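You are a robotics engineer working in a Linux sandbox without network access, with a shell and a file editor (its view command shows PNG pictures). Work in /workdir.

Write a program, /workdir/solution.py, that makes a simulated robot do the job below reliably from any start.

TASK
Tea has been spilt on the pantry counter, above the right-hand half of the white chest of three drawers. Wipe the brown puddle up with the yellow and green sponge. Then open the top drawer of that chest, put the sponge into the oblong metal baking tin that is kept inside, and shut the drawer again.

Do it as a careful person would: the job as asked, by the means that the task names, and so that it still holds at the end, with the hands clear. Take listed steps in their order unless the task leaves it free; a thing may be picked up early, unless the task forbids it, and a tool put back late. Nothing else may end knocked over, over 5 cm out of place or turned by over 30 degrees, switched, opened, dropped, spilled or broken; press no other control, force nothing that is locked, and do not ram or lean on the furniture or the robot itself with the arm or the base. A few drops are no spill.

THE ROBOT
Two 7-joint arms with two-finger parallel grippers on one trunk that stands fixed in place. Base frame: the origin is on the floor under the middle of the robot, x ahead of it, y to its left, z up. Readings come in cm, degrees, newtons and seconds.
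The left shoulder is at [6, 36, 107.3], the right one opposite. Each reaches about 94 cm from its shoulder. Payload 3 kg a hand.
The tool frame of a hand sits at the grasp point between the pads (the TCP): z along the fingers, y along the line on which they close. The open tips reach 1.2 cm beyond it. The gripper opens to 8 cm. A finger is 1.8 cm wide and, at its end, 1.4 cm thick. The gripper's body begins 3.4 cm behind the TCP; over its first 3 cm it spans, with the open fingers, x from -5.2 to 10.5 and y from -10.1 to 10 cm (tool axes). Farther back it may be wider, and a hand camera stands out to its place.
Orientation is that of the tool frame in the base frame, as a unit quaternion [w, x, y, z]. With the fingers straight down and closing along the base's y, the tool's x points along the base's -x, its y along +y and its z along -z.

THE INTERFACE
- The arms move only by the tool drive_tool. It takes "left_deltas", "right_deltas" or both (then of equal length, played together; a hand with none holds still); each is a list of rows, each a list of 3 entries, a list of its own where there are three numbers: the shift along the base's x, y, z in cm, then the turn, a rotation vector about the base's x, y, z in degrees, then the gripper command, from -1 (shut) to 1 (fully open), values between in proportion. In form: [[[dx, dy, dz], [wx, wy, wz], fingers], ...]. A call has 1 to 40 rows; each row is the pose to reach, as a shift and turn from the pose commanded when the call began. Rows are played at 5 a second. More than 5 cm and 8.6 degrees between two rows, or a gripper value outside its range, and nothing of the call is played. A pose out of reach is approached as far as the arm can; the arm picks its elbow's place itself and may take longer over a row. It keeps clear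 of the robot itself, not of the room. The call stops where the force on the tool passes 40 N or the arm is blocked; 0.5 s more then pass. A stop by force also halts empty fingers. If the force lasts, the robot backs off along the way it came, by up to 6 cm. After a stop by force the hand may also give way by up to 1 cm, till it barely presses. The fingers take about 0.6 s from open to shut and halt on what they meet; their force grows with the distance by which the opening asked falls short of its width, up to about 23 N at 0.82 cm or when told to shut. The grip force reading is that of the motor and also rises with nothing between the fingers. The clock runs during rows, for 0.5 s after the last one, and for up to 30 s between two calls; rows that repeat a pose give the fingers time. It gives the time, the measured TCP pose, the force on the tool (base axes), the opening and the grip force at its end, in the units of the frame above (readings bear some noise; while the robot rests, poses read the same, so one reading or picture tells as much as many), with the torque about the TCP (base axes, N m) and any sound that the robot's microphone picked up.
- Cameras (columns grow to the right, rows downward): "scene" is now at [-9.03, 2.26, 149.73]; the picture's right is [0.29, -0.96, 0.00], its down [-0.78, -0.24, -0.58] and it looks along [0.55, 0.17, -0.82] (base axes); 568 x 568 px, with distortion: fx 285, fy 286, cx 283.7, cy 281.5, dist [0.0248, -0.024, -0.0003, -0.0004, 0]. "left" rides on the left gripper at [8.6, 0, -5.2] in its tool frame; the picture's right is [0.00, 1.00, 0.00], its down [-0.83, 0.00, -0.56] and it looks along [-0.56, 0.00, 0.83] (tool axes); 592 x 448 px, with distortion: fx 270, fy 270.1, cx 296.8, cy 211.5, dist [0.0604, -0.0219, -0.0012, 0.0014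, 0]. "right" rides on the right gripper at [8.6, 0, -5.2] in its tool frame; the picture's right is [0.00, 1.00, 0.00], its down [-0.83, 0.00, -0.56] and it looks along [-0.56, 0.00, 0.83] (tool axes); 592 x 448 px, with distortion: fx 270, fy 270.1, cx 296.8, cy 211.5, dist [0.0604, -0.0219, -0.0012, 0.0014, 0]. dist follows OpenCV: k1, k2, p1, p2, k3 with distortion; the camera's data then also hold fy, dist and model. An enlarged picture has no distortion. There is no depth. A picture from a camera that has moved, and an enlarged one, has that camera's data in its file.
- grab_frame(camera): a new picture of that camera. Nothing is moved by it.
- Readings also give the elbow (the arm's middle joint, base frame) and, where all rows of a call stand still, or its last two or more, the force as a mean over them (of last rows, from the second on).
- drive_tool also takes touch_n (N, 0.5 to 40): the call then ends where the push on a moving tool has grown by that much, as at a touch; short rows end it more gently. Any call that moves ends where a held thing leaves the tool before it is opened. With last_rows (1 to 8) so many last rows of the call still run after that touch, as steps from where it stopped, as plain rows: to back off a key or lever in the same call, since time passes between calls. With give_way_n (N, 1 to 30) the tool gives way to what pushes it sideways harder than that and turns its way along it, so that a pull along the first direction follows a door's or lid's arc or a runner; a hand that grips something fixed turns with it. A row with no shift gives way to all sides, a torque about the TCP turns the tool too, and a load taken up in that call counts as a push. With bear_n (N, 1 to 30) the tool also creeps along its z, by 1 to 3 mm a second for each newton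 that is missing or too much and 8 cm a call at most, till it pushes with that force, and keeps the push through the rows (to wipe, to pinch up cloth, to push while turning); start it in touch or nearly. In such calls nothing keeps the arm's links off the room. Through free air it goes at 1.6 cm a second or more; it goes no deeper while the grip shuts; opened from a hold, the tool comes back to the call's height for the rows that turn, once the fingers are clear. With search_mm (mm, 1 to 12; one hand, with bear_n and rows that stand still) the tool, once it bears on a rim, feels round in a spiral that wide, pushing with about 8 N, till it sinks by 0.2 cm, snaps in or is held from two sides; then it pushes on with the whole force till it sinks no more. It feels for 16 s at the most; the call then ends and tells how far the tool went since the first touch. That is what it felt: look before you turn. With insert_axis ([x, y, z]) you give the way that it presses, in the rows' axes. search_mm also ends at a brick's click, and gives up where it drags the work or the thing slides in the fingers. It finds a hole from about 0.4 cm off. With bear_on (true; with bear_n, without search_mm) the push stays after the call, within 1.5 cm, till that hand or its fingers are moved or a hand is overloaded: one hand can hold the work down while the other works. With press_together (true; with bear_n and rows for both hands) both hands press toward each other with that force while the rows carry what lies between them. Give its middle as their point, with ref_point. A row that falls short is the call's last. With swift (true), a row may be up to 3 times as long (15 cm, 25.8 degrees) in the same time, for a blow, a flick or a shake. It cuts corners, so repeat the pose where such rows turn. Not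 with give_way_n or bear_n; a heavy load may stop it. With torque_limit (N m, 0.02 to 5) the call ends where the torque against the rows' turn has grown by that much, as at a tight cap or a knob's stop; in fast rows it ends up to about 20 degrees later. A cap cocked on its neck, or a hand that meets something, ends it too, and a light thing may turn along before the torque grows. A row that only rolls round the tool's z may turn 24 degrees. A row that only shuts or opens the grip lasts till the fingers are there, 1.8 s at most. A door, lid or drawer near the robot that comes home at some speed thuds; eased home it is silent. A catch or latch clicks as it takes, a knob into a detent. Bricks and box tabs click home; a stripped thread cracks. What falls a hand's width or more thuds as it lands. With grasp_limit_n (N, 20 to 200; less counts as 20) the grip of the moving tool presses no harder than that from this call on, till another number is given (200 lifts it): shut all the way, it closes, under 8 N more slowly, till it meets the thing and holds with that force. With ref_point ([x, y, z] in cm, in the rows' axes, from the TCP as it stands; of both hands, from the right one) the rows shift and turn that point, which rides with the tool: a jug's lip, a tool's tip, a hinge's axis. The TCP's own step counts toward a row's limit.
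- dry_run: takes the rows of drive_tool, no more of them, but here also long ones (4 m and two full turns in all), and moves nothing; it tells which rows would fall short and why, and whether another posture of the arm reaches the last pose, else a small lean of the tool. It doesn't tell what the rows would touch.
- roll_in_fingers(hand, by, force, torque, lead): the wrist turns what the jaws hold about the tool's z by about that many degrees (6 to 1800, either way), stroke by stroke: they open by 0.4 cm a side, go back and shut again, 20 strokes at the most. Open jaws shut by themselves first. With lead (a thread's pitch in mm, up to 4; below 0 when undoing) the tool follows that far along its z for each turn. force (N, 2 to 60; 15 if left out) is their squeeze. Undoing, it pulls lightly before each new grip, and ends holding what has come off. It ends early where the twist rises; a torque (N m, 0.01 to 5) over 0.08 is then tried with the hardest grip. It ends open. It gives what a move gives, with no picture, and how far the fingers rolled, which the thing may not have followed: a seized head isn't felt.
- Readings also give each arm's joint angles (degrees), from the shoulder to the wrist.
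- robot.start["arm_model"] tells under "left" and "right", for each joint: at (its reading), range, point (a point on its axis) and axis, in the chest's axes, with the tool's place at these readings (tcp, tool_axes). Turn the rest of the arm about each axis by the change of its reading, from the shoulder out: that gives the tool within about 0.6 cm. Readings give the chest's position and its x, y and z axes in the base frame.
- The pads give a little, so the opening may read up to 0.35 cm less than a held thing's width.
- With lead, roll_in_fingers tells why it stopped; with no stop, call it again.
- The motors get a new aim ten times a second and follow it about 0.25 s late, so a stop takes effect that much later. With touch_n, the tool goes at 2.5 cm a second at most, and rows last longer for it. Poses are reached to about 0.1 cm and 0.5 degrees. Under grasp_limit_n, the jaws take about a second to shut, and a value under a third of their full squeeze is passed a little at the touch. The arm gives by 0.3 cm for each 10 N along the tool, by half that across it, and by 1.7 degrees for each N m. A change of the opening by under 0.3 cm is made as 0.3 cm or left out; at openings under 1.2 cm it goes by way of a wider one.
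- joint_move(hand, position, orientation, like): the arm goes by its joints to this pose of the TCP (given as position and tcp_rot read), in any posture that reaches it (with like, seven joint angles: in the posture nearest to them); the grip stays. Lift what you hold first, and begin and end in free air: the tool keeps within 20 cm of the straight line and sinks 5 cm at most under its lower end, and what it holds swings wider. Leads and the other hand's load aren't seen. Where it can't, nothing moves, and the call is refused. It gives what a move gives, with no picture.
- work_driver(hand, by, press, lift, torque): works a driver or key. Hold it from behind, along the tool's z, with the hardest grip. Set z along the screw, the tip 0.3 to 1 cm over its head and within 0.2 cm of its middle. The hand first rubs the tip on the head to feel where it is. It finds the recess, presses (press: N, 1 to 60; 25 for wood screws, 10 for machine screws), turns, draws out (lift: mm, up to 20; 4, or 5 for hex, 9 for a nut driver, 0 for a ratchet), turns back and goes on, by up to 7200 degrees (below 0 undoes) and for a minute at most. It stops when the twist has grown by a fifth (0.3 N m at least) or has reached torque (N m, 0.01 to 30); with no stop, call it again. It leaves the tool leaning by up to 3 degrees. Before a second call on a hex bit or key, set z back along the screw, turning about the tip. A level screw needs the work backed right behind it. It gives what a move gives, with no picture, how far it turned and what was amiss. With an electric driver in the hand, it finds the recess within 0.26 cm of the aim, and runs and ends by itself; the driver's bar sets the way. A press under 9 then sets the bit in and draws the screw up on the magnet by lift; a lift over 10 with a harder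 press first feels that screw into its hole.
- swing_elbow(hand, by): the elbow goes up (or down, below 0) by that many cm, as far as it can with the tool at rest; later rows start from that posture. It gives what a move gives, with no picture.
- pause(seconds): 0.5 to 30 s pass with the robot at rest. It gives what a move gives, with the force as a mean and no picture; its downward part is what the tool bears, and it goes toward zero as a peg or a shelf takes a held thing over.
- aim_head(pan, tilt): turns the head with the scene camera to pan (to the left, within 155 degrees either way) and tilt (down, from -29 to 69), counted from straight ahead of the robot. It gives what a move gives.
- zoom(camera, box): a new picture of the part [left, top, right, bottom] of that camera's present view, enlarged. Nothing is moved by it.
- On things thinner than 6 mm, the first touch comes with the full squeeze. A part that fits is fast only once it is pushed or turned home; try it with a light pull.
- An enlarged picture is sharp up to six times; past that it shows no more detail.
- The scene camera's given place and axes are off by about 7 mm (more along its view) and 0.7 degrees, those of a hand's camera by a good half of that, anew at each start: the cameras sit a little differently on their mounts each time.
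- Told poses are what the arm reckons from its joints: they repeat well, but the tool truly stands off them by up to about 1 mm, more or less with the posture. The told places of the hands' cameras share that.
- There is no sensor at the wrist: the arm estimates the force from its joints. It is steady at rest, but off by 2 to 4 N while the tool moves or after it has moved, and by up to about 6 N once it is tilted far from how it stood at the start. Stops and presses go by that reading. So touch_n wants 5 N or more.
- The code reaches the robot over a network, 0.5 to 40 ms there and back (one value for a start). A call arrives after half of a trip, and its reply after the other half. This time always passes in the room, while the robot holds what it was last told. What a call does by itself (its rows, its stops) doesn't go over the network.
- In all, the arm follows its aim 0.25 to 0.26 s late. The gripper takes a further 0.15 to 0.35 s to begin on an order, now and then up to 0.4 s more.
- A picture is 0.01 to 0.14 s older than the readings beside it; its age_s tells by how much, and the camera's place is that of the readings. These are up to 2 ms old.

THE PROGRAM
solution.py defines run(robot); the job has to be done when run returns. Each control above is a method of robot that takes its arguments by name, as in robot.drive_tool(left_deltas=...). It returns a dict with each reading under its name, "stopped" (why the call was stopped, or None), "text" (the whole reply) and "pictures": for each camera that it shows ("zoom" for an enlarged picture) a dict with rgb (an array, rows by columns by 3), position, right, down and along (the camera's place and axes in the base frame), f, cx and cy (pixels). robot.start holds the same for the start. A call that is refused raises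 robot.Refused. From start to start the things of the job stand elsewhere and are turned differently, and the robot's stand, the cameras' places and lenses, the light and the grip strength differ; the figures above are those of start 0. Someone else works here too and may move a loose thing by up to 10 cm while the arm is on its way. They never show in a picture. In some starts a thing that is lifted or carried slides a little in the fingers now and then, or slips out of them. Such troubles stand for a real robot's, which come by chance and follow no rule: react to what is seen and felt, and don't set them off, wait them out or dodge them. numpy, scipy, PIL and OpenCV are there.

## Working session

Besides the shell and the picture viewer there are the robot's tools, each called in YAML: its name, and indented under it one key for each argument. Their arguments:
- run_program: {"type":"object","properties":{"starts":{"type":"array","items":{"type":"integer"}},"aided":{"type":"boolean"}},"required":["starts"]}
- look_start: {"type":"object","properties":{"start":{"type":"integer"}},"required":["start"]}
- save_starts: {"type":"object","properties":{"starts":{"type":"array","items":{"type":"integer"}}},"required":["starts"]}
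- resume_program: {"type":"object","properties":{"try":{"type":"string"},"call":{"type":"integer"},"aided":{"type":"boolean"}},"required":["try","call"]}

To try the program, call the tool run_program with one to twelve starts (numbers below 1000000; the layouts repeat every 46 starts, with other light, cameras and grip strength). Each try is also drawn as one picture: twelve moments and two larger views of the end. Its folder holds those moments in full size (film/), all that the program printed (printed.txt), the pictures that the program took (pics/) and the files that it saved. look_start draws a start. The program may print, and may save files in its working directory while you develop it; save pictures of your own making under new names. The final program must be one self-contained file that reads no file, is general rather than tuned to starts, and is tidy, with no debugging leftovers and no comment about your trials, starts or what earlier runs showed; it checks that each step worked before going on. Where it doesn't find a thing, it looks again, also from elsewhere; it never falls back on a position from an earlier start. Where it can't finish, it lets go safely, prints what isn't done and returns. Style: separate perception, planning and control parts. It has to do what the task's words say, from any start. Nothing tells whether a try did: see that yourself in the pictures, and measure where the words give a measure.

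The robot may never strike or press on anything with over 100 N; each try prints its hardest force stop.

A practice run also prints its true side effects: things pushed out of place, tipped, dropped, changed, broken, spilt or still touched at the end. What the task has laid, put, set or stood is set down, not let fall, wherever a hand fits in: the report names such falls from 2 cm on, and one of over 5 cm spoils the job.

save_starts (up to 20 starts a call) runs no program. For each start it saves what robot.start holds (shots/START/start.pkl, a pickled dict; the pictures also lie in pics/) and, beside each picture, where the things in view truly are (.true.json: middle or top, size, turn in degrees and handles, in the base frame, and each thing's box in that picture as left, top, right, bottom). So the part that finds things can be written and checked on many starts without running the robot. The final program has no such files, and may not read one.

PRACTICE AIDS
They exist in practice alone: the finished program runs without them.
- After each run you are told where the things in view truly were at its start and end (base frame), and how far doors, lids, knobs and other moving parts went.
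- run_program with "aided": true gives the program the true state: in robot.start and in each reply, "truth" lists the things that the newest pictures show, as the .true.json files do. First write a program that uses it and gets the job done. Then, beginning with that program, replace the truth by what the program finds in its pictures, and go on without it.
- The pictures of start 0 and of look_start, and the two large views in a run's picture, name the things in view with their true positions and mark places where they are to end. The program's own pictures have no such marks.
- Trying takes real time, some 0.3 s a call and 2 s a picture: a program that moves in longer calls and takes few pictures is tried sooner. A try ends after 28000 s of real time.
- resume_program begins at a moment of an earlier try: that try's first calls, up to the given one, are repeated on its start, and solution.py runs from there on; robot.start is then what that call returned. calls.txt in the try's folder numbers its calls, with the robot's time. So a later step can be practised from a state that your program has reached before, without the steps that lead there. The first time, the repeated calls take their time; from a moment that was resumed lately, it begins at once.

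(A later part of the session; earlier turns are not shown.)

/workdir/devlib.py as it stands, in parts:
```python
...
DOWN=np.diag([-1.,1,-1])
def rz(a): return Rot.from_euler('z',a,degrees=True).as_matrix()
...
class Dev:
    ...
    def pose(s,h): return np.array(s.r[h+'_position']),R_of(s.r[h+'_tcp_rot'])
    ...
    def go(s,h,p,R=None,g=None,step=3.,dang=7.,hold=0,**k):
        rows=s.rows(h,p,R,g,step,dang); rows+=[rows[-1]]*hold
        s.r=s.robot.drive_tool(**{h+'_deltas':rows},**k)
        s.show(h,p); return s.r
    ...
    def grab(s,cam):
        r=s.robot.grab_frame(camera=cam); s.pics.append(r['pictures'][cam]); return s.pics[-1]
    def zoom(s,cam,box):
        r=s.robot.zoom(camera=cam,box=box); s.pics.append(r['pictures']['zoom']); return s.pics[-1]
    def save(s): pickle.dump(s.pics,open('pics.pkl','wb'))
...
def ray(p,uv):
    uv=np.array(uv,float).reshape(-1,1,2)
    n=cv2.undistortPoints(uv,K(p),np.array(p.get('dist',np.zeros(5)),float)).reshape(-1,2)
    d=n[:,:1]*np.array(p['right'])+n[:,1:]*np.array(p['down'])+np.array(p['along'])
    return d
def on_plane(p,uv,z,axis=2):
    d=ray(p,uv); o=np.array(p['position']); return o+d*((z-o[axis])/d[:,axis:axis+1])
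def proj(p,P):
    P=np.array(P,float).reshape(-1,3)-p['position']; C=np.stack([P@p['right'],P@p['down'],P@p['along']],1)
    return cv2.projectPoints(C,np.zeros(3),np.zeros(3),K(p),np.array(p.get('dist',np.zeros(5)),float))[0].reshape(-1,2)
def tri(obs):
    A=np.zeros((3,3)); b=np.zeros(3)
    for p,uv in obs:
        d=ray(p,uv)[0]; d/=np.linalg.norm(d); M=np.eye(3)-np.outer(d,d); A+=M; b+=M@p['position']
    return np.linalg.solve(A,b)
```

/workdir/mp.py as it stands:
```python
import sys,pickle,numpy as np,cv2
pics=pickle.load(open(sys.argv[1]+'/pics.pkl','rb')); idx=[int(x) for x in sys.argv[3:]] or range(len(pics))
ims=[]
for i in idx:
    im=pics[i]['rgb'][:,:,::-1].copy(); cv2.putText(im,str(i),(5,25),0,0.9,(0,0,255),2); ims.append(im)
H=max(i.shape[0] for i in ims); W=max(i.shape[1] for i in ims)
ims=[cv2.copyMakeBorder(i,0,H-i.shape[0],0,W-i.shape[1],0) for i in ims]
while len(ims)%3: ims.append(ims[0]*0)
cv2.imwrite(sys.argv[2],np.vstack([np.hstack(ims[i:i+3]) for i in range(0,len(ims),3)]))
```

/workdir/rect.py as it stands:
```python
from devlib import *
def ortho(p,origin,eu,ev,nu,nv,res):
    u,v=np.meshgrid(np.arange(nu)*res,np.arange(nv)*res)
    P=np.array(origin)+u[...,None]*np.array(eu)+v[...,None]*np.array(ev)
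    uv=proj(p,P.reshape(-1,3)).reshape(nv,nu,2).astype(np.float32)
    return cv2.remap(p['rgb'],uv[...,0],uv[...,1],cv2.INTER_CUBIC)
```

View /workdir/v/a.png

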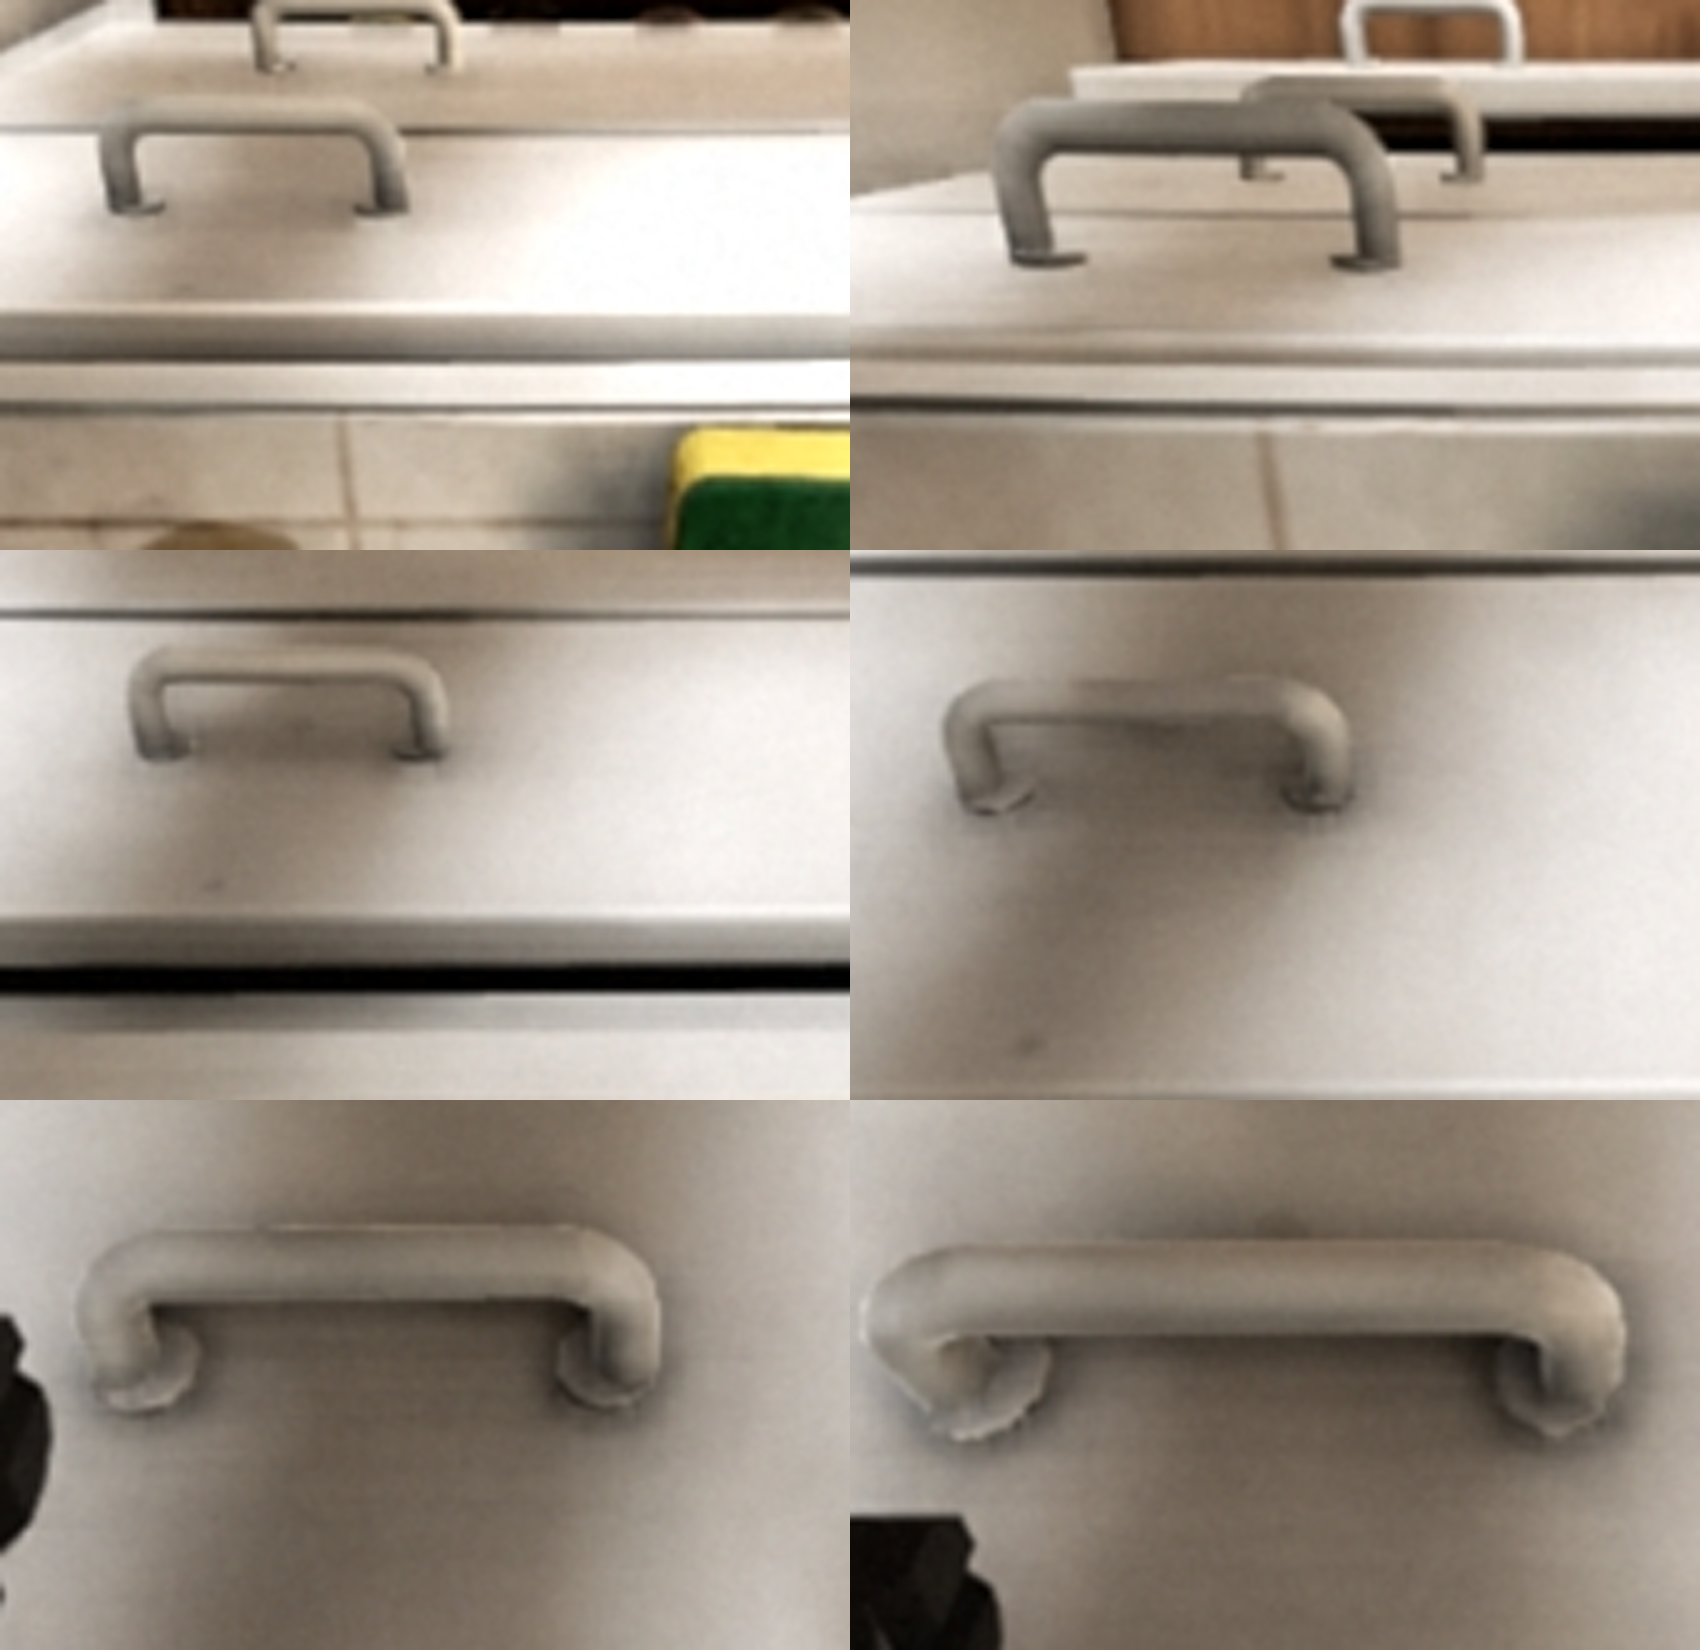

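```bash
cd /workdir; python3 - <<'E'
from rect import *
pics=pickle.load(open('/workdir/runs/005_start2/pics.pkl','rb'))
off={8:(180,70,0,0),9:(140,15,850,0),10:(170,130,0,550),11:(150,180,850,550),12:(170,260,0,1100),15:(150,220,850,1100)}
def P(i,x,y): o=off[i]; return (pics[i],((x-o[2]+.5)/5-.5+o[0],(y-o[3]+.5)/5-.5+o[1]))
print('foot R',tri([P(8,135,205),P(9,1048,258),P(10,165,748),P(11,1000,795),P(12,148,1365),P(15,985,1380)]))
print('foot L',tri([P(8,383,205),P(9,1365,262),P(10,418,750),P(11,1318,793),P(12,605,1362),P(15,1553,1378)]))
def line(obs):
    A=[];b=[]
    for p,uv in obs:
        d=ray(p,uv)[0]; n=np.array([d[2],-d[0]]); n/=np.linalg.norm(n); A.append(n); b.append(n@p['position'][[0,2]])
    A=np.array(A);b=np.array(b);x=np.linalg.lstsq(A,b,rcond=None)[0]; return x.round(2),(A@x-b).round(2)
print('bar',line([P(8,255,114),P(9,1190,127),P(10,290,664),P(11,1140,699),P(12,370,1264),P(15,1250,1288)]))
def L(d): return line([(pics[i],(295,v)) for i,v in d.items()])
print('counter top edge',L({8:154,9:101,10:244,11:379,17:192}))
print('counter edge2',L({8:150,9:95,10:240,11:372,17:187}))
print('drawer top front',L({8:133,10:204,11:289,17:126}))
print('drawer top back',L({10:212,11:298,17:135}))
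print('gap top',L({10:218,11:308,17:144}))
print('drawer bottom',L({8:97,10:144,11:185,12:232,17:6}))
print('counter lower',L({8:142,9:88,10:226,11:340,17:166}))
print('diam', np.linalg.norm(pics[15]['position']-[49.6,-40.2,70.2])*19/270)
print('platform',on_plane(pics[4],[[75,433],[493,433],[460,290],[105,290]],74))
print('jamb',on_plane(pics[4],[[219,284],[236,280]],0),on_plane(pics[0],[[178,408],[199,403]],0))
print('counter corners',on_plane(pics[4],[[184,150],[492,152]],87.5),on_plane(pics[0],[[128,288],[401,238],[476,306],[135,205]],87.5))
print('counter right',on_plane(pics[3],[[207,337],[567,500]],87.5))
print('drawer corners',on_plane(pics[0],[[181,294],[382,254],[195,330],[371,286]],52.9,0))
print('door', on_plane(pics[6],[[297,532],[305,520]],0))
E
```

```text
foot R [ 51.77031626 -44.42986155  70.70019581]
foot L [ 51.73488719 -36.602955    70.71904987]
bar (array([49.01, 70.74]), array([-0.04, -0.  , -0.04,  0.08,  0.08, -0.1 ]))
counter top edge (array([52.02, 87.73]), array([-0.01,  0.01,  0.05,  0.15, -0.19]))
counter edge2 (array([51.69, 87.43]), array([-0.01, -0.01,  0.09,  0.15, -0.22]))
drawer top front (array([52.37, 79.52]), array([-0.  ,  0.05,  0.19, -0.24]))
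drawer top back (array([53.53, 79.68]), array([ 0.04,  0.17, -0.21]))
gap top (array([53.81, 80.65]), array([ 0.04,  0.15, -0.18]))
drawer bottom (array([51.82, 59.54]), array([ 0.04,  0.02,  0.15,  0.07, -0.29]))
counter lower (array([51.61, 85.14]), array([-0.02, -0.01,  0.08,  0.15, -0.21]))
diam 1.2566666579340915
platform [[-20.08426113  49.62197579  74.        ]
 [-20.20618924 -49.86683112  74.        ]
 [ 15.80642293 -50.26781051  74.        ]
 [ 15.88978895  50.80843652  74.        ]]
jamb [[45.85196734 37.25010671  0.        ]
 [48.31892581 27.6197954   0.        ]] [[45.97112757 39.54141229  0.        ]
 [45.62606196 28.97212348  0.        ]]
counter corners [[ 53.87061963  28.75964965  87.5       ]
 [ 53.13023748 -60.27420149  87.5       ]] [[ 52.0525974   28.69471115  87.5       ]
 [ 50.99654484 -59.90681518  87.5       ]
 [ 20.26208862 -65.08083548  87.5       ]
 [ 94.89715382  29.79275043  87.5       ]]
counter right [[ 49.74483714 -59.86394355  87.5       ]
 [-49.7059108  -59.11202455  87.5       ]]
drawer corners [[ 52.9         15.98287257  79.25645431]
 [ 52.9        -56.3030099   79.01885908]
 [ 52.9         16.96171098  56.76786087]
 [ 52.9        -56.89723607  60.13272126]]
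door [[-26.65409435  28.79605843   0.        ]
 [-25.53629047  33.89848546   0.        ]]
```

```bash
cd /workdir; cat > solution.py <<'E'
import sys; sys.path.insert(0,'/workdir')
from devlib import *
def run(robot):
    D=Dev(robot)
    robot.aim_head(pan=25,tilt=62); D.grab('scene')
    D.go('left',[35,25,118],DOWN)
    D.go('right',[45,-15,112],DOWN)
    robot.aim_head(pan=0,tilt=40); D.grab('scene')
    def shot():
        p=D.grab('scene'); D.pics.pop(); c=proj(p,D.pose('right')[0]+[0,0,8])[0]
        D.zoom('scene',[int(c[0]-90),int(c[1]-90),int(c[0]+90),int(c[1]+90)]); print(D.pose('right'))
    shot()
    D.go('right',[45,-10,125],DOWN); shot()
    D.go('right',[45,-10,125],rz(-90)@DOWN); shot()
    D.go('right',[45,-10,125],rz(-10)@DOWN)
    D.go('right',[45,-10,125],rz(80)@DOWN,g=-1); shot()
    D.go('right',[45,-10,125],rz(0)@DOWN,g=-1); shot()
    robot.aim_head(pan=30,tilt=65); D.grab('scene')
    D.go('right',[50,0,100],rz(60)@DOWN,g=1); D.grab('right')
    D.go('right',[45,0,90],rz(100)@DOWN,g=1); D.grab('right')
    D.go('right',[45,0,90],rz(140)@DOWN,g=1); D.grab('right')
    D.save()
E
```

```text
(no output)
```

run_program:
  starts: [16]

```text
start 16: the program ran to its end; ended at 28 s after 29 calls; force stops 0; side effects: spare sponge was laid on the spill, not wiped over it; picture: runs/006_start16/film.png
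truly, at the start (base frame, cm): sponge middle [56.9, 24.0, 89.1]; top pantry drawer middle [60.4, 32.3, 67.0], slid to 0.0 (shut 0.0, open 29.6); loaf pan middle [82.3, 23.2, 64.4], turned -135.0 degrees; black tea box middle [43.8, 48.7, 90.3], turned -130.0 degrees; wooden tray middle [48.9, 51.1, 90.4], turned -135.0 degrees; lemon tea box middle [51.4, 56.4, 90.3], turned -133.0 degrees; chai tea box middle [37.0, 55.4, 90.3], turned -136.0 degrees; mint tea box middle [44.7, 63.1, 90.3], turned -139.0 degrees; kettle switch middle [68.7, 34.2, 91.3], turned to 0.0 degrees (shut 0.0, open 14.0); kettle lid middle [79.2, 31.1, 109.0], turned to -0.0 degrees (shut 0.0, open 82.0); kettle plug middle [77.8, 55.2, 103.0], turned -45.0 degrees; kettle middle [77.2, 29.1, 98.9], turned -135.0 degrees; kettle cord middle [80.8, 41.8, 89.7]; kettle base middle [79.4, 31.3, 88.6], turned -135.0 degrees
truly, at the end (base frame, cm): sponge middle [56.9, 24.0, 89.1]; top pantry drawer middle [60.4, 32.3, 67.0], slid to 0.0 (shut 0.0, open 29.6); loaf pan middle [82.3, 23.2, 64.4], turned -135.0 degrees; black tea box middle [43.8, 48.7, 90.3], turned -130.0 degrees; chai tea box middle [37.0, 55.4, 90.3], turned -136.0 degrees; wooden tray middle [48.9, 51.1, 90.4], turned -135.0 degrees; kettle switch middle [68.7, 34.2, 91.3], turned to 0.0 degrees (shut 0.0, open 14.0); kettle middle [77.2, 29.1, 98.9], turned -135.0 degrees; lemon tea box middle [51.4, 56.4, 90.3], turned -133.0 degrees
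truly, parts that move: top pantry drawer slides from 0 (shut) to 296 (open) mm: 0 at the start, 0 to 0 on the way, 0 at the end; kettle switch turns from 0 (shut) to 14 (open) degrees: 0 at the start, 0 to 0 on the way, 0 at the end; kettle lid turns from 0 (shut) to 82 (open) degrees: -0 at the start, -0 to -0 on the way, -0 at the end; microwave door turns from 0 (shut) to 95 (open) degrees: 0 at the start, 0 to 0 on the way, 0 at the end; microwave timer dial turns from 0 (shut) to 180 (open) degrees: 0 at the start, 0 to 0 on the way, 0 at the end; microwave stop button slides from 0 (shut) to 3 (open) mm: -0 at the start, -0 to -0 on the way, -0 at the end; toaster browning dial turns from 0 (shut) to 250 (open) degrees: 100 at the start, 100 to 100 on the way, 100 at the end; toaster cancel button slides from 0 (shut) to 2 (open) mm: -0 at the start, -0 to -0 on the way, -0 at the end
.3, 1.5] w 8.0 0.1 q [4.1, -47.0, 12.0, 142.7, 8.6, 83.7, 11.4] elbow [-11.73, 35.5, 134.71] None {}
5.0 right [ 45 -15 112] -> [44.99, -15.03, 112.02] F [0.8, -2.3, -1.5] w 8.0 0.0 q [30.9, -20.3, -2.4, 132.8, -0.8, 67.3, 28.9] elbow [3.39, -37.99, 139.8] None {}
(array([ 44.99, -15.03, 112.02]), array([[-0.999996  , -0.00200199,  0.00199799],
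       [-0.00199799,  0.999996  ,  0.00200199],
       [-0.00200199,  0.00199799, -0.999996  ]]))
7.8 right [ 45 -10 125] -> [44.92, -9.98, 124.96] F [0.4, -0.9, -0.8] w 8.0 0.1 q [32.0, -16.1, 1.5, 109.8, 0.3, 86.2, 33.4] elbow [5.19, -36.3, 139.9] None {}
(array([ 44.92,  -9.98, 124.96]), array([[-0.999996  , -0.00199799,  0.00200199],
       [-0.00200199,  0.999996  , -0.00199799],
       [-0.00199799, -0.00200199, -0.999996  ]]))
11.2 right [ 45 -10 125] -> [45.07, -9.96, 125.02] F [-0.3, -1.7, -0.6] w 8.0 0.1 q [8.8, -17.3, 20.8, 109.6, 6.1, 86.5, 118.5] elbow [3.5, -33.41, 139.8] None {}
(array([ 45.07,  -9.96, 125.02]), array([[ 0.00141243,  0.999998  ,  0.00141442],
       [ 0.999998  , -0.00141442,  0.00141243],
       [ 0.00141442,  0.00141243, -0.999998  ]]))
14.2 right [ 45 -10 125] -> [45.03, -10.02, 124.95] F [0.4, -0.8, -1.1] w 8.0 0.1 q [18.2, -16.4, 13.0, 109.6, 3.6, 86.6, 40.5] elbow [4.3, -34.6, 139.91] None {}
17.3 right [ 45 -10 125] -> [45.0, -10.0, 124.98] F [-0.9, -1.0, -1.1] w 0.0 19.0 q [28.0, -16.0, 4.7, 109.6, 1.5, 86.5, -47.4] elbow [5.0, -35.79, 139.89] None {}
(array([ 45.  , -10.  , 124.98]), array([[-1.76044900e-01, -9.84378108e-01, -2.81671839e-03],
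       [-9.84382106e-01,  1.76044900e-01,  2.49886302e-04],
       [ 2.49886302e-04,  2.81671839e-03, -9.99996002e-01]]))
20.3 right [ 45 -10 125] -> [44.96, -9.99, 125.09] F [0.3, -0.8, -1.7] w 0.0 19.3 q [18.4, -16.7, 12.8, 109.8, 3.7, 86.2, 30.6] elbow [4.11, -34.71, 139.91] None {}
(array([ 44.96,  -9.99, 125.09]), array([[-0.99999   ,  0.00199198,  0.00400396],
       [ 0.00200798,  0.99999   ,  0.00399596],
       [-0.00399596,  0.00400396, -0.999984  ]]))
24.2 right [ 50   0 100] -> [49.94, -0.02, 99.97] F [0.6, -1.4, -1.9] w 8.0 0.0 q [24.1, 8.3, 15.7, 119.4, -3.3, 52.8, -18.5] elbow [16.41, -28.91, 137.39] None {}
25.9 right [45  0 90] -> [45.08, -0.03, 90.04] F [0.8, -0.7, -0.6] w 8.0 0.1 q [22.6, 12.8, 19.8, 131.0, -6.7, 37.1, -52.7] elbow [18.4, -27.79, 136.4] None {}
27.6 right [45  0 90] -> [45.05, 0.01, 89.96] F [-0.9, -1.9, -2.2] w 8.0 0.1 q [17.7, 13.4, 24.8, 130.9, -9.8, 37.3, -90.3] elbow [18.9, -28.29, 136.3] None {}
```

```bash
cd /workdir; python3 mp.py runs/006_start16 v/a.png; ls runs/006_start16/pics
```

```text
000_left.json
000_left.png
000_right.json
000_right.png
000_scene.json
000_scene.png
002_scene.json
002_scene.png
007_scene.json
007_scene.png
008_scene.json
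008_scene.png
009_zoom.json
009_zoom.png
011_scene.json
011_scene.png
012_zoom.json
012_zoom.png
014_scene.json
014_scene.png
015_zoom.json
015_zoom.png
019_scene.json
019_scene.png
020_zoom.json
020_zoom.png
022_scene.json
022_scene.png
023_zoom.json
023_zoom.png
025_scene.json
025_scene.png
027_right.json
027_right.png
029_right.json
029_right.png
032_right.json
032_right.png
```

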